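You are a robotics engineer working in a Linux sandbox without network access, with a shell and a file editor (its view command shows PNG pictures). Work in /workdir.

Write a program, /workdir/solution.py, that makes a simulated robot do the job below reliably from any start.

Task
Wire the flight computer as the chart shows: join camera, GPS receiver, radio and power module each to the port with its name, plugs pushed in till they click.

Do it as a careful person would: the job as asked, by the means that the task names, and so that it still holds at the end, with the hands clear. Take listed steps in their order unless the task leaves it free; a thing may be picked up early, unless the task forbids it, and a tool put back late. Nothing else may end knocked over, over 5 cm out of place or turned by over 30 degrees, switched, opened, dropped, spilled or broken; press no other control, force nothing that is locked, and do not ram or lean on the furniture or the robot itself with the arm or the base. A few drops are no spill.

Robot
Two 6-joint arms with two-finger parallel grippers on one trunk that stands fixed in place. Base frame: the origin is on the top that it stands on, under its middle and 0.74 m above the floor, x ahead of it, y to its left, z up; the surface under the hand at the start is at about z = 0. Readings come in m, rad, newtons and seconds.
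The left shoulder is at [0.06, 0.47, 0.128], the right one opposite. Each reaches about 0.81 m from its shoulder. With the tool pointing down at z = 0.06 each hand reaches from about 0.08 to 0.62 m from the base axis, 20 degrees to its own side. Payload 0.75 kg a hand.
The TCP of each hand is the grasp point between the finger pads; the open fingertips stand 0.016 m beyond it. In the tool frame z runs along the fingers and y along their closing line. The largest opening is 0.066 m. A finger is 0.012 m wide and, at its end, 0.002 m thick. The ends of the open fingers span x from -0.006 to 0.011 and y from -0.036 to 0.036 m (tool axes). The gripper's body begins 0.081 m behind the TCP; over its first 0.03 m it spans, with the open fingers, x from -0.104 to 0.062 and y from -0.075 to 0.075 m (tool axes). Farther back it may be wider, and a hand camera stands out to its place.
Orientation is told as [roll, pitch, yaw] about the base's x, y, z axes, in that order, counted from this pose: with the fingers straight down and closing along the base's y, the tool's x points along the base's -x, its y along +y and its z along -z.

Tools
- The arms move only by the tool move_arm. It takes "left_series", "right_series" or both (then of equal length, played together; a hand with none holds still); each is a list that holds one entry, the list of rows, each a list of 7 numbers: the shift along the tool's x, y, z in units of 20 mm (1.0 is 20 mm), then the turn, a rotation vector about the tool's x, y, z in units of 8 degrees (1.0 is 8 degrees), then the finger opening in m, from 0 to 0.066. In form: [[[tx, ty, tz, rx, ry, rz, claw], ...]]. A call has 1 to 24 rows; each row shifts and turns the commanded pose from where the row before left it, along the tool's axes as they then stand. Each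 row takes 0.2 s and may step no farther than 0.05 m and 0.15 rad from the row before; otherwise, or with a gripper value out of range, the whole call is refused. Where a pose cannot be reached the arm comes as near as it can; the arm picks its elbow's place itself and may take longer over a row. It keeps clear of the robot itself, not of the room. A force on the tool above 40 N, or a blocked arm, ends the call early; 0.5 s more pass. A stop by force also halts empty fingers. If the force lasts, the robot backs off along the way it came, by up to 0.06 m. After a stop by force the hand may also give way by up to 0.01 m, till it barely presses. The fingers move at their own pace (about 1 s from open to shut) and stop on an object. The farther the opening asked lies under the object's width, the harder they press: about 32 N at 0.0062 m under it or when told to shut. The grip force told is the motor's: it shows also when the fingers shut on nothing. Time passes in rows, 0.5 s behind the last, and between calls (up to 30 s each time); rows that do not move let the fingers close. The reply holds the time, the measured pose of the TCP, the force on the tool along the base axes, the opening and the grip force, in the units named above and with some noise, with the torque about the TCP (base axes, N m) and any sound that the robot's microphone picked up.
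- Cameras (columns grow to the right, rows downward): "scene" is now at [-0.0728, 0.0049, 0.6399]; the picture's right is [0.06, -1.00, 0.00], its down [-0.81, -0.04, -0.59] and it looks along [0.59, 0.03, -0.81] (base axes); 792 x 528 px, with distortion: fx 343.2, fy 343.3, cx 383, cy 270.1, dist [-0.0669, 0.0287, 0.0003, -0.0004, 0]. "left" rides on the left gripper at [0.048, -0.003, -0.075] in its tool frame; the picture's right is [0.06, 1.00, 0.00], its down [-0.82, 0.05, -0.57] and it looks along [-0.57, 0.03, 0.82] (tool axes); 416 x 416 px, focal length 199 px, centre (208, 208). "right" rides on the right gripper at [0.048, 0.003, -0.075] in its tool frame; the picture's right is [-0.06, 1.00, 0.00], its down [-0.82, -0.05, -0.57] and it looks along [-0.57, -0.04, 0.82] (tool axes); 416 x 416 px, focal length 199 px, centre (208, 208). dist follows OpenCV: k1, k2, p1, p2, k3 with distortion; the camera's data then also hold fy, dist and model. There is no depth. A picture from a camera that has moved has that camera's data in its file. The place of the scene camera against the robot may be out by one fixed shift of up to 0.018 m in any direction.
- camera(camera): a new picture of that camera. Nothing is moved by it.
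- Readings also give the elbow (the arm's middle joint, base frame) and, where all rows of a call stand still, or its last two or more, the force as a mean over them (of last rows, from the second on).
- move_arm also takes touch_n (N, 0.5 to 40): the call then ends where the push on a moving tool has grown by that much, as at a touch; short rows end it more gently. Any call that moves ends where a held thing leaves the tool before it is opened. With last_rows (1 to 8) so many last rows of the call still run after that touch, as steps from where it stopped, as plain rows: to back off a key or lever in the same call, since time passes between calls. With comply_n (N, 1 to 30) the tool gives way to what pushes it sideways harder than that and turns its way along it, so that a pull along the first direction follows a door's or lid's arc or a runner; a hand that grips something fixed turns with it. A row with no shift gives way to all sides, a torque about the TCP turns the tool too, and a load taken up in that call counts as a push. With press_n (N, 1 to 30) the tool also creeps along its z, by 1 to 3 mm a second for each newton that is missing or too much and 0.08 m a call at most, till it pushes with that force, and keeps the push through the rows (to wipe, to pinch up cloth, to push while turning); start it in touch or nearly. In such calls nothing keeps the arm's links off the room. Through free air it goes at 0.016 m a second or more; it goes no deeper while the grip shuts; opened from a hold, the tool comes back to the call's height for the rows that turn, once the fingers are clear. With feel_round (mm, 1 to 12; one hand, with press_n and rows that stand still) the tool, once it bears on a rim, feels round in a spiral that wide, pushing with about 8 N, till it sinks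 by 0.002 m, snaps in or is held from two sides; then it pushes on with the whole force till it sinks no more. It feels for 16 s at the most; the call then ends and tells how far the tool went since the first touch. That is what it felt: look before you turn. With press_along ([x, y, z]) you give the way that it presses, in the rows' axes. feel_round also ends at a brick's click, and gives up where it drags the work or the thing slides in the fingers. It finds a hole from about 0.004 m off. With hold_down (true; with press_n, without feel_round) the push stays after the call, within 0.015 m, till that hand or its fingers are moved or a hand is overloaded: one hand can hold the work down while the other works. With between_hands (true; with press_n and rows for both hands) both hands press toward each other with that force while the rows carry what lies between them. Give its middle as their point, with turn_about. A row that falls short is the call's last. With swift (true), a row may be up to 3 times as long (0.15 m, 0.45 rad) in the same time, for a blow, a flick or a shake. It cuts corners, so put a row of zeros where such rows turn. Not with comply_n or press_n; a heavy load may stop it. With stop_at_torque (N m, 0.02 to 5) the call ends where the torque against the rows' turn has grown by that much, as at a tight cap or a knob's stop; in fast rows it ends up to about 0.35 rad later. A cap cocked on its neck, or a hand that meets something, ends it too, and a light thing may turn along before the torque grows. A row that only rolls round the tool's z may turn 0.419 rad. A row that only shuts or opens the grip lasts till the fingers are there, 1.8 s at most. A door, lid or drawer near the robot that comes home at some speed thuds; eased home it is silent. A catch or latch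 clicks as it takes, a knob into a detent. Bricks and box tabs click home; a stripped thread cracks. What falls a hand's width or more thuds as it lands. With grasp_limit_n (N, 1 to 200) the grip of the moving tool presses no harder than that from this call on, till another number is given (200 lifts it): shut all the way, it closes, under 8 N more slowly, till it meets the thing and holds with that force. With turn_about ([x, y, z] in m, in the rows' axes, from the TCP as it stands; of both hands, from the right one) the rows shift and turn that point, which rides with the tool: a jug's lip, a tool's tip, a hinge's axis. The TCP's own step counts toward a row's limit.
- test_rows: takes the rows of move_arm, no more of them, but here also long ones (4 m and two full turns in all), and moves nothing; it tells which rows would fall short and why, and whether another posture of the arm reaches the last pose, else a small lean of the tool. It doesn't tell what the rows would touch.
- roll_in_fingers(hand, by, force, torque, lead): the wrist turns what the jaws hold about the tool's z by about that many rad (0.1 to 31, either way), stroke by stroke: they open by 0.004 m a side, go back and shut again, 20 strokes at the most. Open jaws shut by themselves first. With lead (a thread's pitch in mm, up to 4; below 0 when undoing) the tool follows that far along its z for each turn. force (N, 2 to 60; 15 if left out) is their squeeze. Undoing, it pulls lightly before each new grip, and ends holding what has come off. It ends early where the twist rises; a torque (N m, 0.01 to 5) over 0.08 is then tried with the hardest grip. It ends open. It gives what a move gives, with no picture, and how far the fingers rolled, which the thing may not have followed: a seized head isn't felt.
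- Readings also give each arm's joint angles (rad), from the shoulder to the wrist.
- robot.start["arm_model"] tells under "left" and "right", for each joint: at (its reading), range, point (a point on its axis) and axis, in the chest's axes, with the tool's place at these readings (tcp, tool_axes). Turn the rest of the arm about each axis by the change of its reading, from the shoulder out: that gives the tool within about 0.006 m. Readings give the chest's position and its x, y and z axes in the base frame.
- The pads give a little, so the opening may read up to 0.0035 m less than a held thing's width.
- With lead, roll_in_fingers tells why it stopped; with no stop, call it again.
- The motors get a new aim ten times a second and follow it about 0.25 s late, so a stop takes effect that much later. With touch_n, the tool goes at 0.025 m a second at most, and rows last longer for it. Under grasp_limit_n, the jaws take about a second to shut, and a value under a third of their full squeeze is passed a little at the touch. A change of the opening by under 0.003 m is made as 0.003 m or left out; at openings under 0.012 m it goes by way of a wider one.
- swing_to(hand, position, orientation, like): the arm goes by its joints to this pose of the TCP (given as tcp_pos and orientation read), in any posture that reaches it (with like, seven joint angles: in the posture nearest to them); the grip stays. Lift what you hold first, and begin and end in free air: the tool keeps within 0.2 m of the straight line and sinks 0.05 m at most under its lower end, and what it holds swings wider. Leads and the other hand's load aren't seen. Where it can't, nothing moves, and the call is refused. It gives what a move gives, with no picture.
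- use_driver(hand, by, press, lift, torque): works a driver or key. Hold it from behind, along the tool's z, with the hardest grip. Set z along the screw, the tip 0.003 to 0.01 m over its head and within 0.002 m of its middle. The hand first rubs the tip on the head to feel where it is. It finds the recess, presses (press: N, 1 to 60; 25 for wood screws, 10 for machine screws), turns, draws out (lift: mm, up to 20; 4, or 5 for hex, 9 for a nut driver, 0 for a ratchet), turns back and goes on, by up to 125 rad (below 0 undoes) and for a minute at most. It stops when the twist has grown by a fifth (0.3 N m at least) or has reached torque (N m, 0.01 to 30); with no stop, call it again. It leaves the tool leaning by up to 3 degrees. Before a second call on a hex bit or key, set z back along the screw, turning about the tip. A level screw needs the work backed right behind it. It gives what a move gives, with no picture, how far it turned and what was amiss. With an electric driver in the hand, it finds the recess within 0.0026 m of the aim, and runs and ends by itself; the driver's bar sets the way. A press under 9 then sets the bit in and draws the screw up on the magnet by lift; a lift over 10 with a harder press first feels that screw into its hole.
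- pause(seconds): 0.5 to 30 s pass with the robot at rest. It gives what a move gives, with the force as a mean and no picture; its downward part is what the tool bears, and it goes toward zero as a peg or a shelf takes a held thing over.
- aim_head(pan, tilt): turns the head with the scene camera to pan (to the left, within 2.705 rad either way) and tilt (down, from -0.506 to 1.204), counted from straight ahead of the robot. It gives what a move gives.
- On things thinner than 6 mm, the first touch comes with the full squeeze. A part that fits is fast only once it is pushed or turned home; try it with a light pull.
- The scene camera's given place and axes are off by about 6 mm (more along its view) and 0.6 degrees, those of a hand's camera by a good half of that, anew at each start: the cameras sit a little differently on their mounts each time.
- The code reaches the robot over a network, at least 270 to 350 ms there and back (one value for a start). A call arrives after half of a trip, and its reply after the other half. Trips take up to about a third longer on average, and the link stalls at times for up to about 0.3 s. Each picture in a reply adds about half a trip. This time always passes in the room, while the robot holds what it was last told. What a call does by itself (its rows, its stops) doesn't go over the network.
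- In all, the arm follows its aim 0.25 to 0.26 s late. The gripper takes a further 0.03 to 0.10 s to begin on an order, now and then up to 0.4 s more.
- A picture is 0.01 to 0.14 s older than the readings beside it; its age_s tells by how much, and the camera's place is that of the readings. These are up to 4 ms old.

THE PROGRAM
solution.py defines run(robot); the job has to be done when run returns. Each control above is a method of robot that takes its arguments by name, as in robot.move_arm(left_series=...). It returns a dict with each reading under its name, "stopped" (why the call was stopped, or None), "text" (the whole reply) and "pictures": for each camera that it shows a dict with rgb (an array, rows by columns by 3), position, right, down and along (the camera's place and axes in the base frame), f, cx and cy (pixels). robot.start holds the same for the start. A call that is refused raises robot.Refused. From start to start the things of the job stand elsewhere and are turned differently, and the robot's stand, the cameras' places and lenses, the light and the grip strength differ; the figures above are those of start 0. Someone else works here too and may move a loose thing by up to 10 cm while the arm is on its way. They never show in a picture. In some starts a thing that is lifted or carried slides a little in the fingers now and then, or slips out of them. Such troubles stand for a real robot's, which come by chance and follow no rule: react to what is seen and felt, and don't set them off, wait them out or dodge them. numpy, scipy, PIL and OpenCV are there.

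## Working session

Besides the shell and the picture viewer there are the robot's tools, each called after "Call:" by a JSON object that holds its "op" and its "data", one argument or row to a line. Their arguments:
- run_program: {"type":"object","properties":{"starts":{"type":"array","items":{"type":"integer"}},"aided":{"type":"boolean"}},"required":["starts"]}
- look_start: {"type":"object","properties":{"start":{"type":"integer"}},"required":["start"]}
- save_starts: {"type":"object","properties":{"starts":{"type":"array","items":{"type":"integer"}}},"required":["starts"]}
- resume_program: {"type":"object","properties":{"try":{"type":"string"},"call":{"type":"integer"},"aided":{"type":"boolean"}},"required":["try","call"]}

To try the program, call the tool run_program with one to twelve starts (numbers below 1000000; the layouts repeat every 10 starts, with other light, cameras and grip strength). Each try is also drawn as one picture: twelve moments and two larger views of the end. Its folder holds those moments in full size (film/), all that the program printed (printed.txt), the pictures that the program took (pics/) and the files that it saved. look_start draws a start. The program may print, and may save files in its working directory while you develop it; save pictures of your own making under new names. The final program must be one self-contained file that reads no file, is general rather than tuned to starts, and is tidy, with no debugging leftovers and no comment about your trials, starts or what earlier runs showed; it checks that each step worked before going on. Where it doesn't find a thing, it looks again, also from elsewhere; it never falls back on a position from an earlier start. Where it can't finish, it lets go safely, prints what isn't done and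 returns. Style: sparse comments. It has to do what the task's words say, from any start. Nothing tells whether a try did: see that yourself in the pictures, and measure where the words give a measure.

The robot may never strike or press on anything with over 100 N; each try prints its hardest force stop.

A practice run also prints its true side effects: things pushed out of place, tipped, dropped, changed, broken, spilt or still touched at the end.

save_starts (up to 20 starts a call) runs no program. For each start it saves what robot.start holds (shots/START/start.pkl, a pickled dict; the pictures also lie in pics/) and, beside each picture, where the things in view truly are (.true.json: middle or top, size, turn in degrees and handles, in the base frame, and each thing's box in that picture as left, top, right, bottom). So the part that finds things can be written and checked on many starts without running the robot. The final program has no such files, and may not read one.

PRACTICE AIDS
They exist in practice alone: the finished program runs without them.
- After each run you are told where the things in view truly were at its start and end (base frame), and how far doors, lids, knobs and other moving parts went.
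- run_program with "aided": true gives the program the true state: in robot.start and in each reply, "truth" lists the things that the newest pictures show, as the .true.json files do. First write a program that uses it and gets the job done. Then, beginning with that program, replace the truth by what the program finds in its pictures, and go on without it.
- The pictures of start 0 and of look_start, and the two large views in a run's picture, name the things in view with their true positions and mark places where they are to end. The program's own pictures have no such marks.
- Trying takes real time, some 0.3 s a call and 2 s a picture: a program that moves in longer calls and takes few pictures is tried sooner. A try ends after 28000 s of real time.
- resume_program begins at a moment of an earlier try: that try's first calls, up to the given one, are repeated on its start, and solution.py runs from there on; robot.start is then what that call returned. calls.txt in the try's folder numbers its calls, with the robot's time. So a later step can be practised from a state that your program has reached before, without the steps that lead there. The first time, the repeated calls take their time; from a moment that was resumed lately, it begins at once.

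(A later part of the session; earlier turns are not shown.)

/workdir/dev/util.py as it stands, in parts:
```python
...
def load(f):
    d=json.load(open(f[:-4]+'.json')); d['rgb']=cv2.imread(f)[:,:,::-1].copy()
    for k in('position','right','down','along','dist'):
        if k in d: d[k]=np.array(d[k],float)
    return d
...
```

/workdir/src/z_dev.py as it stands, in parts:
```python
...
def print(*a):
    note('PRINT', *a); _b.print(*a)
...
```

Call:
{"op": "run_program", "data": {
  "starts": [1,2,3,4,5,6,7,8,9]
}}

```text
start 1: the program ran to its end; ended at 493 s after 364 calls; force stops 0; side effects: none; picture: runs/021_start1/film.png
truly, at the start (base frame, m): black lead middle [0.127, 0.145, 0.003]; black plug middle [0.234, 0.22, 0.006], turned -85.0 degrees; black plug middle [0.245, 0.09, 0.006], turned -82.0 degrees; white lead middle [0.041, 0.134, 0.004]; white plug middle [0.097, 0.251, 0.006], turned -53.0 degrees; white plug middle [0.168, 0.15, 0.006], turned -55.0 degrees; white lead middle [0.127, -0.032, 0.003]; white plug middle [0.24, 0.034, 0.006], turned -90.0 degrees; white plug middle [0.241, -0.096, 0.006], turned -90.0 degrees; red lead middle [0.05, -0.172, 0.003]; red plug middle [0.129, -0.067, 0.006], turned -67.0 degrees; red plug middle [0.179, -0.187, 0.006], turned -67.0 degrees; wiring chart middle [0.546, 0.014, 0.133], turned -89.0 degrees; parts bin middle [0.42, 0.46, 0.03], turned -90.0 degrees; parts bin middle [0.42, -0.36, 0.03], turned -90.0 degrees
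truly, at the end (base frame, m): black lead middle [0.198, 0.202, 0.015]; black plug middle [0.293, 0.33, 0.03], turned -90.0 degrees; black plug middle [0.293, 0.072, 0.03], turned -91.0 degrees; white lead middle [0.18, 0.166, 0.014]; white plug middle [0.293, 0.22, 0.029], turned -90.0 degrees; white plug middle [0.293, 0.116, 0.03], turned -89.0 degrees; white lead middle [0.127, -0.032, 0.003]; white plug middle [0.24, 0.034, 0.006], turned -90.0 degrees; white plug middle [0.241, -0.096, 0.006], turned -90.0 degrees; red lead middle [0.195, -0.1, 0.016]; red plug middle [0.291, 0.028, 0.03], turned -90.0 degrees; red plug middle [0.294, -0.23, 0.03], turned -91.0 degrees; wiring chart middle [0.546, 0.014, 0.133], turned -89.0 degrees; parts bin middle [0.42, -0.36, 0.03], turned -90.0 degrees; parts bin middle [0.42, -0.51, 0.03], turned -90.0 degrees
a move was refused: row 1 steps farther than a row can; nothing moved
the left arm was stopped: stopped in row 4 (left hand): the held thing left the tool; the commanded pose is now the measured one
Not done: the RADIO port of the radio.
Not done: the RADIO port of the computer.
Not done: the POWER port of the computer.

start 2: the program ran to its end; ended at 641 s after 485 calls; force stops 0; side effects: none; picture: runs/021_start2/film.png
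truly, at the start (base frame, m): black lead middle [0.177, 0.145, 0.003]; black plug middle [0.303, 0.181, 0.006], turned -104.0 degrees; black plug middle [0.271, 0.055, 0.006], turned -104.0 degrees; white lead middle [0.149, 0.281, 0.003]; white plug middle [0.237, 0.378, 0.006], turned -72.0 degrees; white plug middle [0.277, 0.254, 0.006], turned -72.0 degrees; white lead middle [0.176, -0.146, 0.003]; white plug middle [0.233, -0.028, 0.006], turned -57.0 degrees; white plug middle [0.306, -0.136, 0.006], turned -56.0 degrees; red lead middle [0.116, -0.148, 0.005]; red plug middle [0.222, -0.074, 0.006], turned -84.0 degrees; red plug middle [0.236, -0.201, 0.006], turned -86.0 degrees; wiring chart middle [0.594, -0.054, 0.133], turned -94.0 degrees; parts bin middle [0.47, 0.46, 0.03], turned -90.0 degrees; parts bin middle [0.47, -0.36, 0.03], turned -90.0 degrees
truly, at the end (base frame, m): black lead middle [0.246, 0.205, 0.018]; black plug middle [0.343, 0.329, 0.03], turned -88.0 degrees; black plug middle [0.343, 0.073, 0.03], turned -94.0 degrees; white lead middle [0.259, 0.123, 0.021]; white plug middle [0.343, 0.218, 0.03], turned -84.0 degrees; white plug middle [0.343, 0.116, 0.03], turned -91.0 degrees; white lead middle [0.231, -0.08, 0.016]; white plug middle [0.342, -0.017, 0.031], turned -89.0 degrees; white plug middle [0.343, -0.121, 0.03], turned -90.0 degrees; red lead middle [0.188, -0.197, 0.009]; red plug middle [0.227, -0.074, 0.006], turned -59.0 degrees; red plug middle [0.343, -0.231, 0.03], turned -89.0 degrees; wiring chart middle [0.594, -0.054, 0.133], turned -94.0 degrees; parts bin middle [0.47, 0.46, 0.03], turned -90.0 degrees; parts bin middle [0.47, 0.61, 0.03], turned -90.0 degrees; parts bin middle [0.47, -0.36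, 0.03], turned -90.0 degrees
a move was refused: row 1 steps farther than a row can; nothing moved
the right arm was stopped: stopped in row 4 (right hand): the held thing left the tool; the commanded pose is now the measured one
Not done: the RADIO port of the computer.
Not done: the POWER port of the computer.

start 3: the program ran to its end; ended at 966 s after 711 calls; force stops 0; side effects: none; picture: runs/021_start3/film.png
truly, at the start (base frame, m): black lead middle [0.171, 0.188, 0.003]; black plug middle [0.286, 0.252, 0.006], turned -90.0 degrees; black plug middle [0.283, 0.123, 0.006], turned -91.0 degrees; white lead middle [0.137, 0.222, 0.004]; white plug middle [0.214, 0.327, 0.006], turned -65.0 degrees; white plug middle [0.267, 0.209, 0.006], turned -68.0 degrees; white lead middle [0.207, 0.032, 0.003]; white plug middle [0.336, 0.052, 0.006], turned -111.0 degrees; white plug middle [0.29, -0.069, 0.006], turned -111.0 degrees; red lead middle [0.19, -0.205, 0.003]; red plug middle [0.293, -0.123, 0.006], turned -81.0 degrees; red plug middle [0.312, -0.252, 0.006], turned -81.0 degrees; parts bin middle [0.52, 0.51, 0.03], turned -90.0 degrees; parts bin middle [0.52, 0.66, 0.03], turned -90.0 degrees; wiring chart middle [0.652, 0.121, 0.133], turned -93.0 degrees; parts bin middle [0.52, -0.31, 0.03], turned -90.0 degrees
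truly, at the end (base frame, m): black lead middle [0.297, 0.252, 0.015]; black plug middle [0.393, 0.38, 0.031], turned -89.0 degrees; black plug middle [0.393, 0.123, 0.03], turned -92.0 degrees; white lead middle [0.28, 0.218, 0.015]; white plug middle [0.393, 0.271, 0.029], turned -91.0 degrees; white plug middle [0.393, 0.166, 0.031], turned -90.0 degrees; white lead middle [0.281, -0.017, 0.014]; white plug middle [0.393, 0.034, 0.03], turned -91.0 degrees; white plug middle [0.393, -0.07, 0.03], turned -90.0 degrees; red lead middle [0.297, -0.05, 0.019]; red plug middle [0.393, 0.078, 0.031], turned -91.0 degrees; red plug middle [0.394, -0.18, 0.03], turned -90.0 degrees; parts bin middle [0.52, -0.46, 0.03], turned -90.0 degrees; parts bin middle [0.52, 0.51, 0.03], turned -90.0 degrees; parts bin middle [0.52, -0.31, 0.03], turned -90.0 degrees; parts bin middle [0.52, 0.66, 0.03], turned -90.0 degrees
the white plug has slid too far in the fingers
the black plug has slid too far in the fingers

start 4: the program ran to its end; ended at 692 s after 542 calls; force stops 0; side effects: none; picture: runs/021_start4/film.png
truly, at the start (base frame, m): black lead middle [0.131, 0.017, 0.004]; black plug middle [0.203, 0.127, 0.006], turned -65.0 degrees; black plug middle [0.263, 0.006, 0.006], turned -63.0 degrees; white lead middle [0.084, 0.128, 0.003]; white plug middle [0.203, 0.18, 0.006], turned -95.0 degrees; white plug middle [0.192, 0.05, 0.006], turned -95.0 degrees; white lead middle [0.072, -0.151, 0.004]; white plug middle [0.188, -0.112, 0.006], turned -102.0 degrees; white plug middle [0.181, -0.218, 0.006], turned -97.0 degrees; red lead middle [0.136, -0.225, 0.003]; red plug middle [0.253, -0.166, 0.006], turned -93.0 degrees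; red plug middle [0.246, -0.296, 0.006], turned -93.0 degrees; wiring chart middle [0.538, -0.115, 0.133], turned -91.0 degrees; parts bin middle [0.42, -0.46, 0.03], turned -90.0 degrees; parts bin middle [0.42, -0.61, 0.03], turned -90.0 degrees; parts bin middle [0.42, 0.36, 0.03], turned -90.0 degrees
truly, at the end (base frame, m): black lead middle [0.167, 0.076, 0.01]; black plug middle [0.231, 0.23, 0.006], turned -59.0 degrees; black plug middle [0.293, -0.028, 0.03], turned -92.0 degrees; white lead middle [0.186, 0.124, 0.011]; white plug middle [0.282, 0.252, 0.009], turned -59.0 degrees; white plug middle [0.293, 0.017, 0.03], turned -91.0 degrees; white lead middle [0.181, -0.167, 0.013]; white plug middle [0.293, -0.116, 0.029], turned -90.0 degrees; white plug middle [0.293, -0.22, 0.03], turned -90.0 degrees; red lead middle [0.197, -0.201, 0.015]; red plug middle [0.294, -0.072, 0.029], turned -90.0 degrees; red plug middle [0.293, -0.33, 0.03], turned -90.0 degrees; parts bin middle [0.42, -0.46, 0.03], turned -90.0 degrees; parts bin middle [0.42, 0.36, 0.03], turned -90.0 degrees; parts bin middle [0.42, 0.51, 0.03], turned -90.0 degrees; parts bin middle [0.42, -0.61, 0.03], turned -90.0 degrees
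the black plug has slid too far in the fingers
the left arm was stopped: stopped in row 1 (left hand): the arm was blocked; the commanded pose is now the measured one
Not done: the CAMERA port of the camera.

start 5: the program ran to its end; ended at 462 s after 328 calls; force stops 0; side effects: none; picture: runs/021_start5/film.png
truly, at the start (base frame, m): black lead middle [0.238, 0.011, 0.003]; black plug middle [0.356, 0.066, 0.006], turned -95.0 degrees; black plug middle [0.345, -0.064, 0.006], turned -95.0 degrees; white lead middle [0.113, 0.088, 0.003]; white plug middle [0.22, 0.162, 0.006], turned -85.0 degrees; white plug middle [0.231, 0.033, 0.006], turned -86.0 degrees; white lead middle [0.194, -0.171, 0.003]; white plug middle [0.309, -0.11, 0.006], turned -92.0 degrees; white plug middle [0.305, -0.241, 0.006], turned -92.0 degrees; red lead middle [0.231, -0.305, 0.004]; red plug middle [0.304, -0.193, 0.006], turned -63.0 degrees; red plug middle [0.364, -0.326, 0.006], turned -70.0 degrees; wiring chart middle [0.64, -0.075, 0.133], turned -90.0 degrees; parts bin middle [0.52, -0.51, 0.03], turned -90.0 degrees; parts bin middle [0.52, 0.31, 0.03], turned -90.0 degrees
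truly, at the end (base frame, m): black lead middle [0.238, 0.011, 0.003]; black plug middle [0.356, 0.066, 0.006], turned -95.0 degrees; black plug middle [0.345, -0.064, 0.006], turned -95.0 degrees; white lead middle [0.226, 0.008, 0.012]; white plug middle [0.226, 0.161, 0.006], turned -37.0 degrees; white plug middle [0.392, -0.035, 0.031], turned -89.0 degrees; white lead middle [0.281, -0.224, 0.014]; white plug middle [0.393, -0.167, 0.03], turned -89.0 degrees; white plug middle [0.393, -0.27, 0.029], turned -90.0 degrees; red lead middle [0.297, -0.25, 0.017]; red plug middle [0.394, -0.122, 0.03], turned -89.0 degrees; red plug middle [0.393, -0.38, 0.03], turned -91.0 degrees; wiring chart middle [0.64, -0.075, 0.133], turned -90.0 degrees; parts bin middle [0.52, 0.46, 0.03], turned -90.0 degrees; parts bin middle [0.52, 0.31, 0.03], turned -90.0 degrees
a move was refused: row 1 steps farther than a row can; nothing moved
the right arm was stopped: stopped in row 4 (right hand): the held thing left the tool; the commanded pose is now the measured one
Not done: the CAMERA port of the camera.
Not done: the CAMERA port of the computer.
Not done: the GPS port of the GPS receiver.
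Not done: the GPS port of the computer.

start 6: the program ran to its end; ended at 190 s after 134 calls; force stops 0; side effects: none; picture: runs/021_start6/film.png
truly, at the start (base frame, m): black lead middle [0.188, 0.235, 0.003]; black plug middle [0.314, 0.27, 0.006], turned -104.0 degrees; black plug middle [0.282, 0.144, 0.006], turned -104.0 degrees; white lead middle [0.095, 0.246, 0.003]; white plug middle [0.223, 0.272, 0.006], turned -108.0 degrees; white plug middle [0.181, 0.149, 0.006], turned -109.0 degrees; white lead middle [0.141, -0.011, 0.003]; white plug middle [0.27, 0.012, 0.006], turned -110.0 degrees; white plug middle [0.226, -0.11, 0.006], turned -110.0 degrees; red lead middle [0.162, -0.167, 0.003]; red plug middle [0.293, -0.159, 0.006], turned -116.0 degrees; red plug middle [0.235, -0.276, 0.006], turned -117.0 degrees; wiring chart middle [0.609, 0.06, 0.133], turned -88.0 degrees; parts bin middle [0.47, 0.46, 0.03], turned -90.0 degrees; parts bin middle [0.47, -0.36, 0.03], turned -90.0 degrees
truly, at the end (base frame, m): black lead middle [0.188, 0.235, 0.003]; black plug middle [0.314, 0.27, 0.006], turned -104.0 degrees; black plug middle [0.282, 0.144, 0.006], turned -104.0 degrees; white lead middle [0.095, 0.246, 0.003]; white plug middle [0.223, 0.272, 0.006], turned -108.0 degrees; white plug middle [0.181, 0.149, 0.006], turned -109.0 degrees; white lead middle [0.186, -0.019, 0.008]; white plug middle [0.343, -0.016, 0.029], turned -90.0 degrees; white plug middle [0.226, -0.11, 0.006], turned -109.0 degrees; red lead middle [0.209, -0.076, 0.012]; red plug middle [0.342, 0.027, 0.03], turned -89.0 degrees; red plug middle [0.237, -0.258, 0.006], turned -154.0 degrees; wiring chart middle [0.609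, 0.06, 0.133], turned -88.0 degrees; parts bin middle [0.47, 0.46, 0.03], turned -90.0 degrees; parts bin middle [0.47, 0.61, 0.03], turned -90.0 degrees; parts bin middle [0.47, -0.36, 0.03], turned -90.0 degrees
a move was refused: row 1 steps farther than a row can; nothing moved
the right arm was stopped: stopped in row 4 (right hand): the held thing left the tool; the commanded pose is now the measured one
Not done: the CAMERA port of the camera.
Not done: the CAMERA port of the computer.
Not done: the GPS port of the GPS receiver.
Not done: the GPS port of the computer.
Not done: the RADIO port of the radio.
Not done: the POWER port of the power module.
Not done: the POWER port of the computer.

start 7: the program ran to its end; ended at 104 s after 70 calls; force stops 0; side effects: none; picture: runs/021_start7/film.png
truly, at the start (base frame, m): black lead middle [0.145, 0.026, 0.004]; black plug middle [0.222, 0.128, 0.006], turned -71.0 degrees; black plug middle [0.282, -0.001, 0.006], turned -76.0 degrees; white lead middle [0.121, 0.154, 0.003]; white plug middle [0.245, 0.193, 0.006], turned -103.0 degrees; white plug middle [0.217, 0.062, 0.006], turned -101.0 degrees; white lead middle [0.191, -0.22, 0.003]; white plug middle [0.295, -0.141, 0.006], turned -83.0 degrees; white plug middle [0.311, -0.27, 0.006], turned -82.0 degrees; red lead middle [0.14, -0.289, 0.004]; red plug middle [0.231, -0.196, 0.006], turned -72.0 degrees; red plug middle [0.266, -0.313, 0.006], turned -73.0 degrees; wiring chart middle [0.596, 0.02, 0.133], turned -87.0 degrees; parts bin middle [0.47, 0.36, 0.03], turned -90.0 degrees; parts bin middle [0.47, -0.46, 0.03], turned -90.0 degrees
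truly, at the end (base frame, m): black lead middle [0.183, 0.011, 0.01]; black plug middle [0.224, 0.129, 0.006], turned -65.0 degrees; black plug middle [0.34, -0.028, 0.03], turned -90.0 degrees; white lead middle [0.121, 0.154, 0.003]; white plug middle [0.245, 0.193, 0.006], turned -103.0 degrees; white plug middle [0.217, 0.062, 0.006], turned -102.0 degrees; white lead middle [0.191, -0.22, 0.003]; white plug middle [0.295, -0.141, 0.006], turned -83.0 degrees; white plug middle [0.311, -0.27, 0.006], turned -82.0 degrees; red lead middle [0.14, -0.289, 0.004]; red plug middle [0.231, -0.196, 0.006], turned -72.0 degrees; red plug middle [0.266, -0.313, 0.006], turned -73.0 degrees; wiring chart middle [0.596, 0.02, 0.133], turned -87.0 degrees; parts bin middle [0.47, 0.36, 0.03], turned -90.0 degrees; parts bin middle [0.47, 0.51, 0.03], turned -90.0 degrees
a move was refused: row 1 steps farther than a row can; nothing moved
the right arm was stopped: stopped in row 1 (right hand): the held thing left the tool; the commanded pose is now the measured one
Not done: the CAMERA port of the camera.
Not done: the CAMERA port of the computer.
Not done: the GPS port of the GPS receiver.
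Not done: the GPS port of the computer.
Not done: the RADIO port of the radio.
Not done: the RADIO port of the computer.
Not done: the POWER port of the power module.
Not done: the POWER port of the computer.

start 8: the program ran to its end; ended at 827 s after 628 calls; force stops 0; side effects: none; picture: runs/021_start8/film.png
truly, at the start (base frame, m): black lead middle [0.224, 0.124, 0.003]; black plug middle [0.342, 0.179, 0.006], turned -95.0 degrees; black plug middle [0.331, 0.05, 0.006], turned -95.0 degrees; white lead middle [0.217, 0.176, 0.003]; white plug middle [0.338, 0.225, 0.006], turned -98.0 degrees; white plug middle [0.321, 0.096, 0.006], turned -98.0 degrees; white lead middle [0.225, -0.067, 0.003]; white plug middle [0.355, -0.062, 0.006], turned -118.0 degrees; white plug middle [0.294, -0.177, 0.006], turned -118.0 degrees; red lead middle [0.224, -0.249, 0.003]; red plug middle [0.354, -0.263, 0.006], turned -126.0 degrees; red plug middle [0.279, -0.368, 0.006], turned -126.0 degrees; wiring chart middle [0.639, -0.002, 0.133], turned -86.0 degrees; parts bin middle [0.52, -0.41, 0.03], turned -90.0 degrees; parts bin middle [0.52, 0.41, 0.03], turned -90.0 degrees
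truly, at the end (base frame, m): black lead middle [0.295, 0.149, 0.016]; black plug middle [0.392, 0.278, 0.03], turned -87.0 degrees; black plug middle [0.393, 0.023, 0.03], turned -92.0 degrees; white lead middle [0.281, 0.126, 0.014]; white plug middle [0.393, 0.17, 0.03], turned -91.0 degrees; white plug middle [0.393, 0.066, 0.03], turned -90.0 degrees; white lead middle [0.281, -0.12, 0.013]; white plug middle [0.393, -0.066, 0.03], turned -90.0 degrees; white plug middle [0.393, -0.17, 0.03], turned -90.0 degrees; red lead middle [0.296, -0.151, 0.019]; red plug middle [0.394, -0.022, 0.03], turned -90.0 degrees; red plug middle [0.392, -0.28, 0.03], turned -90.0 degrees; parts bin middle [0.52, -0.41, 0.03], turned -90.0 degrees; parts bin middle [0.52, 0.41, 0.03], turned -90.0 degrees; parts bin middle [0.52, -0.56, 0.03], turned -90.0 degrees; parts bin middle [0.52, 0.56, 0.03], turned -90.0 degrees

start 9: the program ran to its end; ended at 105 s after 71 calls; force stops 0; side effects: none; picture: runs/021_start9/film.png
truly, at the start (base frame, m): black lead middle [0.183, 0.161, 0.003]; black plug middle [0.295, 0.228, 0.006], turned -89.0 degrees; black plug middle [0.297, 0.098, 0.006], turned -89.0 degrees; white lead middle [0.088, 0.245, 0.003]; white plug middle [0.215, 0.276, 0.006], turned -106.0 degrees; white plug middle [0.178, 0.151, 0.006], turned -105.0 degrees; white lead middle [0.169, -0.08, 0.003]; white plug middle [0.281, -0.012, 0.006], turned -89.0 degrees; white plug middle [0.284, -0.142, 0.006], turned -89.0 degrees; red lead middle [0.139, -0.256, 0.003]; red plug middle [0.247, -0.181, 0.006], turned -85.0 degrees; red plug middle [0.258, -0.311, 0.006], turned -85.0 degrees; wiring chart middle [0.587, 0.048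, 0.133], turned -94.0 degrees; parts bin middle [0.47, 0.46, 0.03], turned -90.0 degrees; parts bin middle [0.47, -0.36, 0.03], turned -90.0 degrees
truly, at the end (base frame, m): black lead middle [0.183, 0.161, 0.003]; black plug middle [0.295, 0.228, 0.006], turned -89.0 degrees; black plug middle [0.297, 0.098, 0.006], turned -89.0 degrees; white lead middle [0.088, 0.245, 0.003]; white plug middle [0.215, 0.276, 0.006], turned -106.0 degrees; white plug middle [0.178, 0.151, 0.006], turned -105.0 degrees; white lead middle [0.203, -0.065, 0.01]; white plug middle [0.342, -0.016, 0.031], turned -90.0 degrees; white plug middle [0.284, -0.142, 0.006], turned -89.0 degrees; red lead middle [0.139, -0.256, 0.003]; red plug middle [0.247, -0.181, 0.006], turned -85.0 degrees; red plug middle [0.258, -0.311, 0.006], turned -85.0 degrees; wiring chart middle [0.587, 0.048, 0.133], turned -94.0 degrees; parts bin middle [0.47, 0.46, 0.03], turned -90.0 degrees; parts bin middle [0.47, 0.61, 0.03], turned -90.0 degrees; parts bin middle [0.47, -0.36, 0.03], turned -90.0 degrees
a move was refused: row 1 steps farther than a row can; nothing moved
the right arm was stopped: stopped in row 4 (right hand): the held thing left the tool; the commanded pose is now the measured one
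Not done: the CAMERA port of the camera.
Not done: the CAMERA port of the computer.
Not done: the GPS port of the GPS receiver.
Not done: the GPS port of the computer.
Not done: the RADIO port of the radio.
Not done: the RADIO port of the computer.
Not done: the POWER port of the power module.
Not done: the POWER port of the computer.
```

```bash
cd /workdir; python3 dev/sum.py 021
```

```text
== 021_start1
18 bla(249,98,6)>comp.CAM l c0.25 tr-0.1 P11 SNAP@71 P14
78 whi(182,160,48)>comp.GPS l c0.25 tr0.9 P14 SNAP@135 P17
142 bla(238,229,6)>came.CAM l c-0.05 tr0.2 P14 SNAP@186 P17
193 whi(99,264,54)>GPS.GPS l c-0.08 tr1.0 P14 SNAP@241 P17
248 red(180,-180,24)>powe.POW r c0.46 tr2.6 P11 SNAP@301 P14
308 red(132,-60,42)>comp.POW l c1.12 tr1.8 P14 SNAP@362 P17 !363 a move was refused: row 1 steps farther than a row can; noth STOP@364( the held thing left the too) !364 the left arm was stopped: stopped in row 4 (left hand): the  !364 Not done: the RADIO port of the radio. !364 Not done: the RADIO port of the computer. !364 Not done: the POWER port of the computer.
364 END 493 cpu 25.3
== 021_start2
18 whi(234,384,18)>GPS.GPS l c0.24 tr1.1 P11 SNAP@62 P14
69 bla(268,58,-12)>comp.CAM l c0.27 tr0.8 P11 SNAP@122 P14
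129 bla(300,186,-12)>came.CAM l c0.00 tr0.6 P14 SNAP@181 P17
188 whi(274,256,30)>comp.GPS l c0.31 tr1.2 P23 STOP@240( the arm was blocked; the co) P26 P5 tr1.2 P11 SNAP@288 P14
295 red(231,-198,0)>powe.POW r c0.61 tr1.7 P11 SNAP@345 P14
352 whi(306,-132,30)>radi.RAD r c0.52 tr3.4 P5 P11 SNAP@417 P14
424 whi(230,-23,30)>comp.RAD r c0.27 tr2.9 P14 SNAP@483 P17 !484 a move was refused: row 1 steps farther than a row can; noth STOP@485( the held thing left the too) !485 the right arm was stopped: stopped in row 4 (right hand): th !485 Not done: the RADIO port of the computer. !485 Not done: the POWER port of the computer.
485 END 641 cpu 26.4
== 021_start3
18 whi(338,52,-18)>comp.RAD l c0.17 tr2.6 P17 STOP@71( the arm was blocked; the co) P20 P5 !89 the white plug has slid too far in the fingers
98 whi(298,34,-12)>comp.RAD l c0.19 tr2.9 P11 SNAP@153 P14
160 whi(288,-72,-6)>radi.RAD r c0.01 tr3.3 P11 SNAP@218 P14
225 bla(286,124,0)>comp.CAM l c0.27 tr-0.1 P8 SNAP@279 P11
286 whi(268,211,30)>comp.GPS l c0.29 tr1.0 P14 SNAP@346 P17
353 bla(291,258,12)>came.CAM l c-0.04 tr0.8 P29 P20 !426 the black plug has slid too far in the fingers
435 whi(216,332,48)>GPS.GPS l c-0.08 tr1.4 P8 SNAP@488 P11
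495 bla(321,380,42)>came.CAM l c-0.04 tr0.0 P14 SNAP@548 P17
555 red(308,-254,6)>powe.POW r c0.51 tr2.7 P14 SNAP@610 P17
617 red(290,-122,0)>comp.POW r RELAY c0.45
647 red(345,-22,6)>comp.POW l c0.06 tr2.2 P11 SNAP@704 P14
711 END 964 cpu 42.8
== 021_start4
18 whi(190,-116,-12)>comp.RAD r c0.19 tr3.6 P5 P11 SNAP@80 P14
87 whi(183,-228,0)>radi.RAD r c0.04 tr4.1 P11 SNAP@144 P14
151 red(248,-305,-6)>powe.POW r c0.34 tr2.2 P14 SNAP@208 P17
215 red(258,-172,0)>comp.POW r c0.09 tr2.7 P11 SNAP@268 P14
275 bla(266,7,30)>comp.CAM r c0.39 tr1.3 P11 SNAP@331 P14
338 whi(192,50,-6)>comp.GPS l c0.22 tr1.1 P11 SNAP@394 P14
401 whi(206,184,12)>GPS.GPS l c0.94 tr0.9 P11 SNAP@458 P14
465 bla(208,133,36)>came.CAM l c0.17 POP@488 !490 the black plug has slid too far in the fingers
499 bla(186,236,48)>came.CAM l c0.16 STOP@533( the arm was blocked; the co) !533 the left arm was stopped: stopped in row 1 (left hand): the  !542 Not done: the CAMERA port of the camera.
542 END 690 cpu 25.7
== 021_start5
18 whi(300,-244,-6)>radi.RAD r c0.36 tr3.9 P5 P14 SNAP@84 P17
91 red(358,-329,18)>powe.POW r c0.64 tr2.8 P14 SNAP@145 P17
152 red(297,-192,24)>comp.POW r c0.63 tr2.1 P14 SNAP@207 P17
214 whi(306,-108,12)>comp.RAD r c0.10 tr2.7 P11 SNAP@267 P14
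274 whi(222,38,6)>comp.GPS r c0.79 tr1.8 P14 SNAP@326 P17 !327 a move was refused: row 1 steps farther than a row can; noth STOP@328( the held thing left the too) !328 the right arm was stopped: stopped in row 4 (right hand): th !328 Not done: the CAMERA port of the camera. !328 Not done: the CAMERA port of the computer. !328 Not done: the GPS port of the GPS receiver. !328 Not done: the GPS port of the computer.
328 END 462 cpu 21.4
== 021_start6
18 whi(278,4,-18)>comp.RAD r c0.17 tr3.0 P11 SNAP@69 P14
76 red(296,-167,-24)>comp.POW r c0.55 tr2.8 P11 SNAP@132 P14 !133 a move was refused: row 1 steps farther than a row can; noth STOP@134( the held thing left the too) !134 the right arm was stopped: stopped in row 4 (right hand): th !134 Not done: the CAMERA port of the camera. !134 Not done: the CAMERA port of the computer. !134 Not done: the GPS port of the GPS receiver. !134 Not done: the GPS port of the computer. !134 Not done: the RADIO port of the radio. !134 Not done: the POWER port of the power module. !134 Not done: the POWER port of the computer.
134 END 190 cpu 11.2
== 021_start7
18 bla(278,-8,12)>comp.CAM r c0.33 tr0.9 P17 SNAP@67 P20 !68 a move was refused: row 1 steps farther than a row can; noth STOP@70( the held thing left the too) !70 the right arm was stopped: stopped in row 1 (right hand): th !70 Not done: the CAMERA port of the camera. !70 Not done: the CAMERA port of the computer. !70 Not done: the GPS port of the GPS receiver. !70 Not done: the GPS port of the computer. !70 Not done: the RADIO port of the radio. !70 Not done: the RADIO port of the computer. !70 Not done: the POWER port of the power module. !70 Not done: the POWER port of the computer.
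70 END 103 cpu 6.83
== 021_start8
18 whi(286,-185,-30)>radi.RAD r c0.13 tr4.0 P11 SNAP@76 P14
83 whi(351,-70,-18)>comp.RAD r c-0.01 tr3.4 P11 SNAP@133 P14
140 bla(339,176,-6)>came.CAM l c0.23 tr0.5 P5 P8 SNAP@208 P11
215 bla(327,48,-24)>comp.CAM l c-0.01 tr-0.1 P5 P5 tr-0.5 P11 SNAP@322 P14
329 whi(338,223,-6)>GPS.GPS l c0.13 tr1.2 P11 SNAP@380 P14
387 whi(310,94,-6)>comp.GPS l c-0.04 tr1.2 P11 SNAP@433 P14
440 red(264,-376,-36)>powe.POW r c0.32 tr2.7 P29 P14 SNAP@519 P17
526 red(346,-269,-42)>comp.POW r c-0.01 tr1.7 P5 P5 tr2.4 P11 SNAP@621 P14
628 END 825 cpu 26.4
== 021_start9
18 whi(284,-11,0)>comp.RAD r c0.23 tr3.7 P14 SNAP@69 P17 !70 a move was refused: row 1 steps farther than a row can; noth STOP@71( the held thing left the too) !71 the right arm was stopped: stopped in row 4 (right hand): th !71 Not done: the CAMERA port of the camera. !71 Not done: the CAMERA port of the computer. !71 Not done: the GPS port of the GPS receiver. !71 Not done: the GPS port of the computer. !71 Not done: the RADIO port of the radio. !71 Not done: the RADIO port of the computer. !71 Not done: the POWER port of the power module. !71 Not done: the POWER port of the computer.
71 END 104 cpu 7.63
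```

```bash
cd /workdir; f(){ awk -v a=$2 -v b=$3 '$1>=a&&$1<=b' runs/021_start$1/trace.txt | grep -v "feel\|sight" | cut -c1-150; echo; }; f 2 218 252; f 3 50 89; f 3 385 426; f 8 478 520
```

```text
222 held 1 1 [-0.0 -0.1 -0.0] [-0.1 0.0 0.0]
222 at [-1.2 0.1 -7.9]
222 trim [-0.8 0.0 1.2] [-2.4 0.1 -3.0] w17.0
227 held 1 1 [-0.0 -0.1 0.0] [-0.1 0.0 0.0]
227 at [-2.2 -0.4 0.5]
233 held 1 1 [-0.0 -0.1 0.0] [-0.1 0.0 0.0]
233 at [1.5 1.0 -0.6]
233 push 5 [1.5 1.0 -0.6] [-1.9 -4.8 -2.3] w17.0
234 push 8 [2.7 0.4 -0.1] [-6.0 -4.0 -4.3] w17.0
235 push 11 [4.6 0.4 1.2] [-8.8 -2.3 -2.4] w17.0
236 push 14 [5.6 -0.1 2.4] [-12.6 -3.3 -3.7] w17.0
237 push 17 [6.1 -0.4 3.7] [-15.0 -4.4 -2.9] w17.0
238 push 20 [6.8 -0.6 4.7] [-20.6 -1.4 -2.0] w17.0
239 push 23 [7.6 -0.8 5.6] [-22.1 -2.8 -2.3] w17.0
240 TEXT ['stopped in row 3 (left hand): the arm was blocked; the commanded pose is now the measured one']
240 push 26 [7.5 -0.6 5.8] [0.5 0.9 0.0] w17.0
247 held 0.871 1 [-2.0 -0.1 0.5] [0.0 0.7 -0.1]
247 at [-5.7 -1.0 0.6]

54 held 1 1 [-0.1 -0.0 0.0] [0.1 0.2 0.0]
54 at [-2.6 1.7 -6.9]
54 trim [-1.8 0.1 2.6] [-5.2 5.8 0.0] w16.9
60 held 1 1 [-0.1 -0.0 0.0] [0.1 0.1 0.0]
60 at [-5.4 -0.6 0.7]
66 held 1 1 [-0.1 -0.0 0.1] [0.0 -0.1 0.1]
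66 at [1.3 -0.2 0.4]
66 push 5 [1.3 -0.2 0.4] [-7.7 4.6 0.3] w16.9
67 push 8 [3.0 -0.2 -0.5] [-9.4 0.7 -0.6] w16.9
68 push 11 [3.6 -0.3 -1.7] [-17.7 7.5 1.6] w16.9
69 push 14 [4.6 -0.3 -3.5] [-15.3 0.3 0.7] w16.9
70 push 17 [6.7 -0.4 -6.3] [-18.3 1.2 -4.3] w16.9
71 TEXT ['stopped in row 3 (left hand): the arm was blocked; the commanded pose is now the measured one']
71 push 20 [6.6 0.2 -6.5] [1.0 -3.3 2.1] w16.9
76 held 0.919 1 [-2.3 -0.0 1.0] [0.0 -1.9 0.0]
76 at [-7.0 -0.5 1.3]
85 held 0.923 1 [-0.4 -0.0 2.5] [-0.0 -4.7 0.1]
85 at [0.3 1.1 -0.4]
85 push 5 [0.3 1.1 -0.4] [-6.6 1.5 -3.1] w16.9
89 held 1 7 [0.0 -0.0 1.2] [-0.0 -3.2 0.0]
89 at [-45.2 -4.1 -2.7]
89 front 0.0353 12.8
89 PRINT the white plug has slid too far in the fingers

388 held 0.9 1 [0.2 0.1 0.0] [-0.1 -0.6 0.3]
388 at [-0.8 1.0 -5.9]
388 trim [-0.5 0.0 0.8] [-11.4 1.1 -0.4] w20.0
394 held 0.922 1 [-0.1 0.1 0.1] [-0.1 0.1 0.3]
394 at [-2.4 -0.1 -0.5]
397 held 0.883 1 [0.0 0.0 -0.2] [-0.1 0.3 0.3]
397 at [1.6 0.8 -0.5]
397 push 5 [1.6 0.8 -0.5] [-2.9 -1.3 -2.5] w20.0
398 push 8 [2.7 0.3 0.1] [-6.5 -1.4 -7.2] w20.0
399 push 11 [4.1 0.0 1.0] [-6.8 -2.1 -7.5] w20.0
400 push 14 [5.1 -0.0 2.0] [-14.6 -0.9 -3.0] w20.0
401 push 17 [5.9 -0.2 2.9] [-19.7 0.5 -3.5] w20.0
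402 push 20 [8.5 -0.6 4.8] [-20.0 -1.1 -6.2] w20.0
403 push 23 [12.1 -1.0 6.7] [-21.8 -1.0 -9.3] w20.0
404 push 26 [15.8 -1.2 9.5] [-29.9 -1.5 -0.1] w19.8
405 push 29 [15.6 -1.2 9.3] [-38.3 -0.7 1.5] w20.0
408 held 0.795 52 [-11.2 -0.0 -3.6] [0.0 11.6 -0.2]
408 at [-15.0 -0.0 -5.1]
417 held 0.714 52 [-0.1 0.0 -4.3] [0.0 8.8 -0.0]
417 at [0.9 5.0 -5.9]
417 push 5 [0.9 5.0 -5.9] [0.6 -1.2 -1.0] w20.0
418 push 8 [1.4 7.8 -8.7] [-6.1 0.4 -0.3] w20.0
419 push 11 [2.5 8.1 -11.1] [-8.6 0.0 1.5] w20.0
420 push 14 [3.9 9.2 -13.5] [-12.6 1.3 1.4] w20.0
421 push 17 [5.8 9.3 -13.5] [-15.0 0.6 2.8] w20.0
422 push 20 [6.0 9.0 -14.5] [-30.6 1.6 9.8] w20.0
426 held 0.957 52 [-3.2 -0.0 0.7] [0.0 15.3 0.0]
426 at [-43.9 -5.4 3.4]
426 front -0.677 55
426 PRINT the black plug has slid too far in the fingers

481 held 0.981 1 [0.0 -0.0 -0.0] [0.0 0.1 -0.1]
481 at [-1.7 -1.0 0.4]
488 held 0.993 1 [-0.1 -0.2 -0.5] [0.0 1.2 0.1]
488 at [1.5 -2.0 -0.2]
488 push 5 [1.5 -2.0 -0.2] [-0.6 1.2 -1.6] w10.9
489 push 8 [2.6 -0.5 0.2] [-4.0 2.2 -3.7] w10.9
490 push 11 [3.4 -0.4 0.9] [-10.3 -0.1 -4.6] w10.9
491 push 14 [5.2 -0.1 1.9] [-9.7 3.6 -2.9] w11.2
492 push 17 [6.3 0.1 2.4] [-15.9 1.2 -2.7] w10.9
493 push 20 [6.9 0.6 3.2] [-19.9 2.3 -2.5] w10.9
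494 push 23 [7.5 0.4 3.6] [-24.0 0.2 -3.4] w10.9
495 push 26 [9.2 0.7 4.5] [-21.3 3.0 -6.1] w10.9
496 push 29 [10.9 0.7 5.4] [-28.4 -0.9 -5.7] w10.9
506 held 0.951 52 [-8.8 -0.1 -5.1] [0.1 15.1 -0.0]
506 at [-11.8 1.7 -6.9]
515 held 0.8 1 [-0.5 -0.0 -0.5] [0.1 3.0 0.0]
515 at [4.2 -4.0 -0.9]
515 push 5 [4.2 -4.0 -0.9] [-0.4 -0.8 -1.9] w10.9
516 push 8 [6.7 -3.8 -1.0] [-6.3 2.1 -3.3] w10.9
517 push 11 [9.3 -3.8 -1.0] [-9.0 3.0 -0.6] w10.9
518 push 14 [11.8 -3.7 -0.9] [-12.2 1.1 -4.4] w10.9
519 TEXT ['heard: snap']
519 push 17 [13.9 -3.3 -0.9] [-14.4 1.0 -3.7] w10.9
```

```bash
cd /workdir; cat > dev/pushes.py <<'E'
import sys,glob,pickle,numpy as np
for r in sys.argv[1].split(','):
  for d in sorted(glob.glob('/workdir/runs/%s_start*'%r)):
    L=pickle.load(open(d+'/log.pkl','rb'));seq=[];ats=[];snap=False
    def flush():
        global seq,snap
        if seq and (len(sys.argv)<3 or not snap or len(seq)>5): print(d[-10:-7],d.split('start')[-1],seq[0][0],col[:1],side[0],'tr%.1f'%tr,'pre[%.1f %.1f %.1f]'%tuple(pre),'|',' '.join('%.1f,%.1f,%.1f'%tuple(s[1]) for s in seq[:6]),'OK' if snap else 'FAIL')
        seq=[];snap=False
    for e in L:
        if e[0]!='note': continue
        a=e[2]
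        if a[0]=='connect': flush();col=a[1];side=a[5]
        if a[0]=='trim': flush();tr=a[1][2]
        if a[0]=='at': ats.append(a[1])
        if a[0]=='push':
            if a[1]==5: flush();pre=ats[-2]
            seq.append((e[1],a[2]))
        if a[0]=='TEXT' and 'snap' in a[1]: snap=True
    flush()
E
python3 dev/pushes.py 021
```

```text
021 1 68 b l tr-0.1 pre[-2.9 -0.4 0.9] | 2.0,-0.2,0.4 2.8,-0.3,0.8 4.2,-0.5,0.7 8.5,-1.1,1.1 OK
021 1 131 w l tr0.9 pre[-4.2 -0.9 0.2] | 1.6,0.5,-0.1 2.9,-0.0,0.0 4.0,-0.1,0.2 5.0,-0.6,0.3 8.3,-0.5,0.4 OK
021 1 182 b l tr0.2 pre[-2.7 -0.2 0.1] | 2.2,0.3,0.4 3.7,-0.5,0.2 4.6,-0.7,0.5 6.8,-0.8,0.6 9.3,-0.9,0.4 OK
021 1 237 w l tr1.0 pre[-2.4 0.2 -0.5] | 2.5,-0.4,0.0 3.3,-0.4,-0.4 4.9,-0.7,-0.4 6.8,-1.0,-0.4 9.4,-1.0,-0.1 OK
021 1 298 r r tr2.6 pre[-3.5 0.6 -0.8] | 2.4,0.3,-0.6 5.3,0.3,-0.7 8.5,-0.2,-0.6 10.4,0.0,-0.7 OK
021 1 358 r l tr1.8 pre[-2.6 -0.7 0.8] | 1.8,0.0,-0.1 3.4,-0.5,0.1 4.3,-0.6,0.1 4.8,-0.9,0.2 8.8,-1.2,0.6 OK
021 2 59 w l tr1.1 pre[-2.9 0.0 -0.1] | 2.3,0.6,-0.2 4.0,0.4,-0.1 5.3,-0.2,0.2 9.1,-0.0,0.9 OK
021 2 119 b l tr0.8 pre[-4.2 -1.1 0.5] | 2.5,0.2,-0.2 3.9,0.3,-0.4 5.0,0.2,0.3 9.3,-0.3,0.7 OK
021 2 177 b l tr0.6 pre[-3.0 -0.3 0.5] | 1.4,1.0,-0.4 3.3,0.3,0.0 4.5,0.1,0.3 6.7,-0.1,0.7 9.0,-0.5,1.3 OK
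021 2 233 w l tr1.2 pre[-2.2 -0.4 0.5] | 1.5,1.0,-0.6 2.7,0.4,-0.1 4.6,0.4,1.2 5.6,-0.1,2.4 6.1,-0.4,3.7 6.8,-0.6,4.7 FAIL
021 2 253 w l tr1.2 pre[-5.7 -1.0 0.6] | -0.1,2.2,-2.1 FAIL
021 2 285 w l tr1.2 pre[-3.1 0.1 -0.5] | 1.5,1.1,-0.3 3.7,0.5,-0.2 4.9,0.3,-0.1 9.0,0.1,0.3 OK
021 2 342 r r tr1.7 pre[-4.1 -0.5 0.5] | 2.4,-0.2,0.1 4.2,-0.2,0.4 5.7,-0.3,0.4 9.6,-0.5,1.1 OK
021 2 405 w r tr3.4 pre[-3.7 0.2 0.7] | 0.3,2.4,1.0 FAIL
021 2 414 w r tr3.4 pre[-4.2 -0.4 0.9] | 1.7,-0.6,0.1 3.4,-0.6,0.5 4.3,-0.4,0.3 8.7,-0.8,1.4 OK
021 2 479 w r tr2.9 pre[-4.5 0.4 1.1] | 1.5,-0.4,0.3 2.9,-0.2,0.2 3.4,0.1,0.4 4.3,-0.1,0.3 8.6,-0.5,1.7 OK
021 3 66 w l tr2.6 pre[-5.4 -0.6 0.7] | 1.3,-0.2,0.4 3.0,-0.2,-0.5 3.6,-0.3,-1.7 4.6,-0.3,-3.5 6.7,-0.4,-6.3 6.6,0.2,-6.5 FAIL
021 3 85 w l tr2.6 pre[-7.0 -0.5 1.3] | 0.3,1.1,-0.4 FAIL
021 3 150 w l tr2.9 pre[-4.8 0.8 -0.3] | 1.4,0.4,0.3 3.0,-0.0,0.3 3.9,-0.5,1.1 8.1,-0.6,1.7 OK
021 3 215 w r tr3.3 pre[-6.2 0.9 -0.2] | 1.7,0.1,0.1 3.0,0.3,0.1 4.1,0.6,0.0 8.5,0.1,0.4 OK
021 3 277 b l tr-0.1 pre[-3.1 -0.6 0.7] | 2.0,0.4,0.6 3.7,-0.0,1.0 8.3,-0.3,1.0 OK
021 3 342 w l tr1.0 pre[-3.7 0.1 0.7] | 2.0,0.2,0.1 4.6,-0.4,1.7 5.4,-0.7,2.8 7.8,-1.0,3.4 9.8,-1.3,4.6 OK
021 3 397 b l tr0.8 pre[-2.4 -0.1 -0.5] | 1.6,0.8,-0.5 2.7,0.3,0.1 4.1,0.0,1.0 5.1,-0.0,2.0 5.9,-0.2,2.9 8.5,-0.6,4.8 FAIL
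021 3 417 b l tr0.8 pre[-15.0 -0.0 -5.1] | 0.9,5.0,-5.9 1.4,7.8,-8.7 2.5,8.1,-11.1 3.9,9.2,-13.5 5.8,9.3,-13.5 6.0,9.0,-14.5 FAIL
021 3 486 w l tr1.4 pre[-4.0 -0.8 -0.4] | 2.4,0.3,-0.1 4.0,-0.1,-0.4 7.8,-0.2,0.1 OK
021 3 544 b l tr0.0 pre[-3.3 0.4 0.5] | 1.4,0.6,0.8 3.1,-0.0,1.2 4.1,-0.1,1.2 6.7,-0.1,2.2 8.5,-0.5,2.9 OK
021 3 606 r r tr2.7 pre[-4.6 -0.5 -1.1] | 0.9,0.2,0.4 1.9,0.1,0.2 4.0,-0.2,0.5 6.0,0.1,1.0 8.9,-0.1,1.5 OK
021 3 701 r l tr2.2 pre[-3.3 0.0 -0.1] | 1.7,0.0,0.3 4.2,-0.1,0.6 5.4,-0.6,0.8 9.6,-1.1,1.2 OK
021 4 68 w r tr3.6 pre[-4.1 -0.3 0.2] | 0.6,-0.5,-0.4 FAIL
021 4 77 w r tr3.6 pre[-2.9 0.0 0.2] | 1.6,-0.5,-0.4 3.3,0.1,-0.4 4.2,0.7,-0.2 8.2,0.2,0.0 OK
021 4 141 w r tr4.1 pre[-3.7 1.0 -0.1] | 1.6,-0.8,-0.8 3.7,-0.4,-0.3 5.1,0.3,-0.4 8.8,-0.0,0.2 OK
021 4 204 r r tr2.2 pre[-4.6 0.2 0.3] | 0.7,-0.0,0.3 2.3,-0.1,0.4 3.6,-0.1,0.5 4.4,0.2,0.8 8.5,0.3,2.5 OK
021 4 265 r r tr2.7 pre[-3.6 1.0 1.4] | 1.7,-0.1,-0.4 3.7,-0.0,-0.3 4.8,0.0,-0.1 8.5,0.6,0.1 OK
021 4 328 b r tr1.3 pre[-3.4 0.7 1.8] | 2.1,-0.5,-0.4 4.3,0.1,-0.1 5.1,0.5,-0.1 9.0,0.4,-0.0 OK
021 4 391 w l tr1.1 pre[-4.3 0.3 -0.5] | 2.2,0.7,-0.1 3.5,0.2,-0.2 4.6,-0.3,0.0 8.8,-0.3,0.3 OK
021 4 455 w l tr0.9 pre[-4.1 -0.4 0.1] | 2.2,-0.0,-0.4 3.6,-0.6,-0.2 4.5,-0.4,0.2 9.1,-0.1,1.7 OK
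021 5 71 w r tr3.9 pre[-3.5 -0.3 0.4] | 0.4,2.6,0.0 FAIL
021 5 80 w r tr3.9 pre[-3.4 -1.2 -0.4] | 1.4,-0.3,-0.9 2.6,-0.1,-1.0 3.8,-0.1,-1.2 5.3,-0.1,-1.0 9.5,-0.6,-0.0 OK
021 5 141 r r tr2.8 pre[-3.7 -1.1 -0.6] | 0.7,0.3,-0.3 2.0,0.1,-0.3 3.6,-0.1,-0.2 5.4,-0.3,0.3 9.7,-0.8,1.9 OK
021 5 203 r r tr2.1 pre[-3.9 -1.1 0.9] | 0.7,-0.1,0.2 2.1,-0.3,0.4 3.5,-0.8,0.7 5.0,-1.1,1.2 9.5,-1.4,2.3 OK
021 5 264 w r tr2.7 pre[-4.4 -0.5 1.2] | 1.5,-0.6,-0.4 2.7,-0.4,0.1 4.0,-0.4,0.2 8.4,-1.1,1.1 OK
021 5 322 w r tr1.8 pre[-2.8 -0.5 0.3] | 1.3,-0.5,-0.7 3.5,0.0,-0.8 4.7,-0.1,-0.7 5.7,-0.4,-0.8 9.4,-1.1,-0.3 OK
021 6 66 w r tr3.0 pre[-5.6 0.2 -1.0] | 1.2,-0.3,-0.5 2.8,0.1,-0.2 3.7,0.6,-0.4 7.9,0.3,-0.3 OK
021 6 129 r r tr2.8 pre[-4.6 0.9 -1.2] | 2.3,0.0,-1.1 3.8,0.2,-0.9 4.6,0.6,-1.1 8.7,0.4,-1.1 OK
021 7 62 b r tr0.9 pre[-2.8 -0.0 -0.3] | 2.3,-0.4,-0.3 3.1,0.4,-0.4 3.9,0.5,-0.4 4.8,0.8,-0.6 7.6,0.7,-0.3 9.1,1.2,-0.5 OK
021 8 73 w r tr4.0 pre[-2.7 0.7 1.3] | 1.7,-0.3,-0.7 3.6,0.1,-0.7 5.1,0.6,-0.4 9.2,0.4,0.2 OK
021 8 130 w r tr3.4 pre[-5.4 0.2 -0.0] | 1.1,-0.3,-0.4 2.6,-0.0,-0.2 4.1,0.2,-0.0 8.1,0.1,0.4 OK
021 8 190 b l tr0.5 pre[-2.8 1.0 0.7] | 0.5,0.9,0.4 FAIL
021 8 206 b l tr0.5 pre[-4.0 -0.1 0.2] | 2.0,-0.6,-0.2 4.7,-0.5,-0.1 8.1,-0.4,0.0 OK
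021 8 264 b l tr-0.1 pre[-3.9 0.4 0.6] | 0.4,0.7,0.6 FAIL
021 8 281 b l tr-0.1 pre[-3.9 -0.2 -0.5] | 0.4,2.5,-9.1 FAIL
021 8 319 b l tr-0.5 pre[-3.9 0.7 1.9] | 1.3,-0.1,0.9 3.3,-0.1,0.9 4.2,-0.1,1.2 8.6,0.1,1.3 OK
021 8 377 w l tr1.2 pre[-4.3 0.3 -0.5] | 1.5,0.6,-0.4 2.7,0.0,-0.3 4.4,-0.4,-0.3 9.9,-0.1,0.6 OK
021 8 430 w l tr1.2 pre[-3.4 -0.4 0.3] | 2.2,0.2,-0.3 3.5,-0.0,-0.4 5.1,-0.4,-0.1 10.1,-0.1,1.1 OK
021 8 488 r r tr2.7 pre[-1.7 -1.0 0.4] | 1.5,-2.0,-0.2 2.6,-0.5,0.2 3.4,-0.4,0.9 5.2,-0.1,1.9 6.3,0.1,2.4 6.9,0.6,3.2 FAIL
021 8 515 r r tr2.7 pre[-11.8 1.7 -6.9] | 4.2,-4.0,-0.9 6.7,-3.8,-1.0 9.3,-3.8,-1.0 11.8,-3.7,-0.9 13.9,-3.3,-0.9 OK
021 8 578 r r tr1.7 pre[-4.2 0.4 0.9] | -0.4,0.1,0.3 FAIL
021 8 588 r r tr1.7 pre[-3.2 0.6 -0.7] | 0.2,0.2,0.4 FAIL
021 8 618 r r tr2.4 pre[-3.3 -0.2 0.1] | 1.0,-0.2,-0.2 3.3,-0.1,0.0 4.6,0.3,0.2 8.4,0.4,0.4 OK
021 9 65 w r tr3.7 pre[-4.3 0.2 0.2] | 1.1,0.0,-0.5 2.8,-0.0,-0.7 3.8,-0.4,-0.7 4.3,-0.4,-0.5 8.5,-0.5,-0.0 OK
```

```bash
cd /workdir; python3 dev/show.py runs/021_start2 5 222,227,233,247,285 168,150,80,110,4 && cp v/a.png v/a1.png; python3 dev/show.py runs/021_start3 5 54,66,150,388,397 168,150,80,110,4; python3 -c "
import cv2,numpy as np
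cv2.imwrite('v/a.png',np.vstack([cv2.imread('v/a1.png'),cv2.imread('v/a.png')]))"
```

```text
(no output)
```

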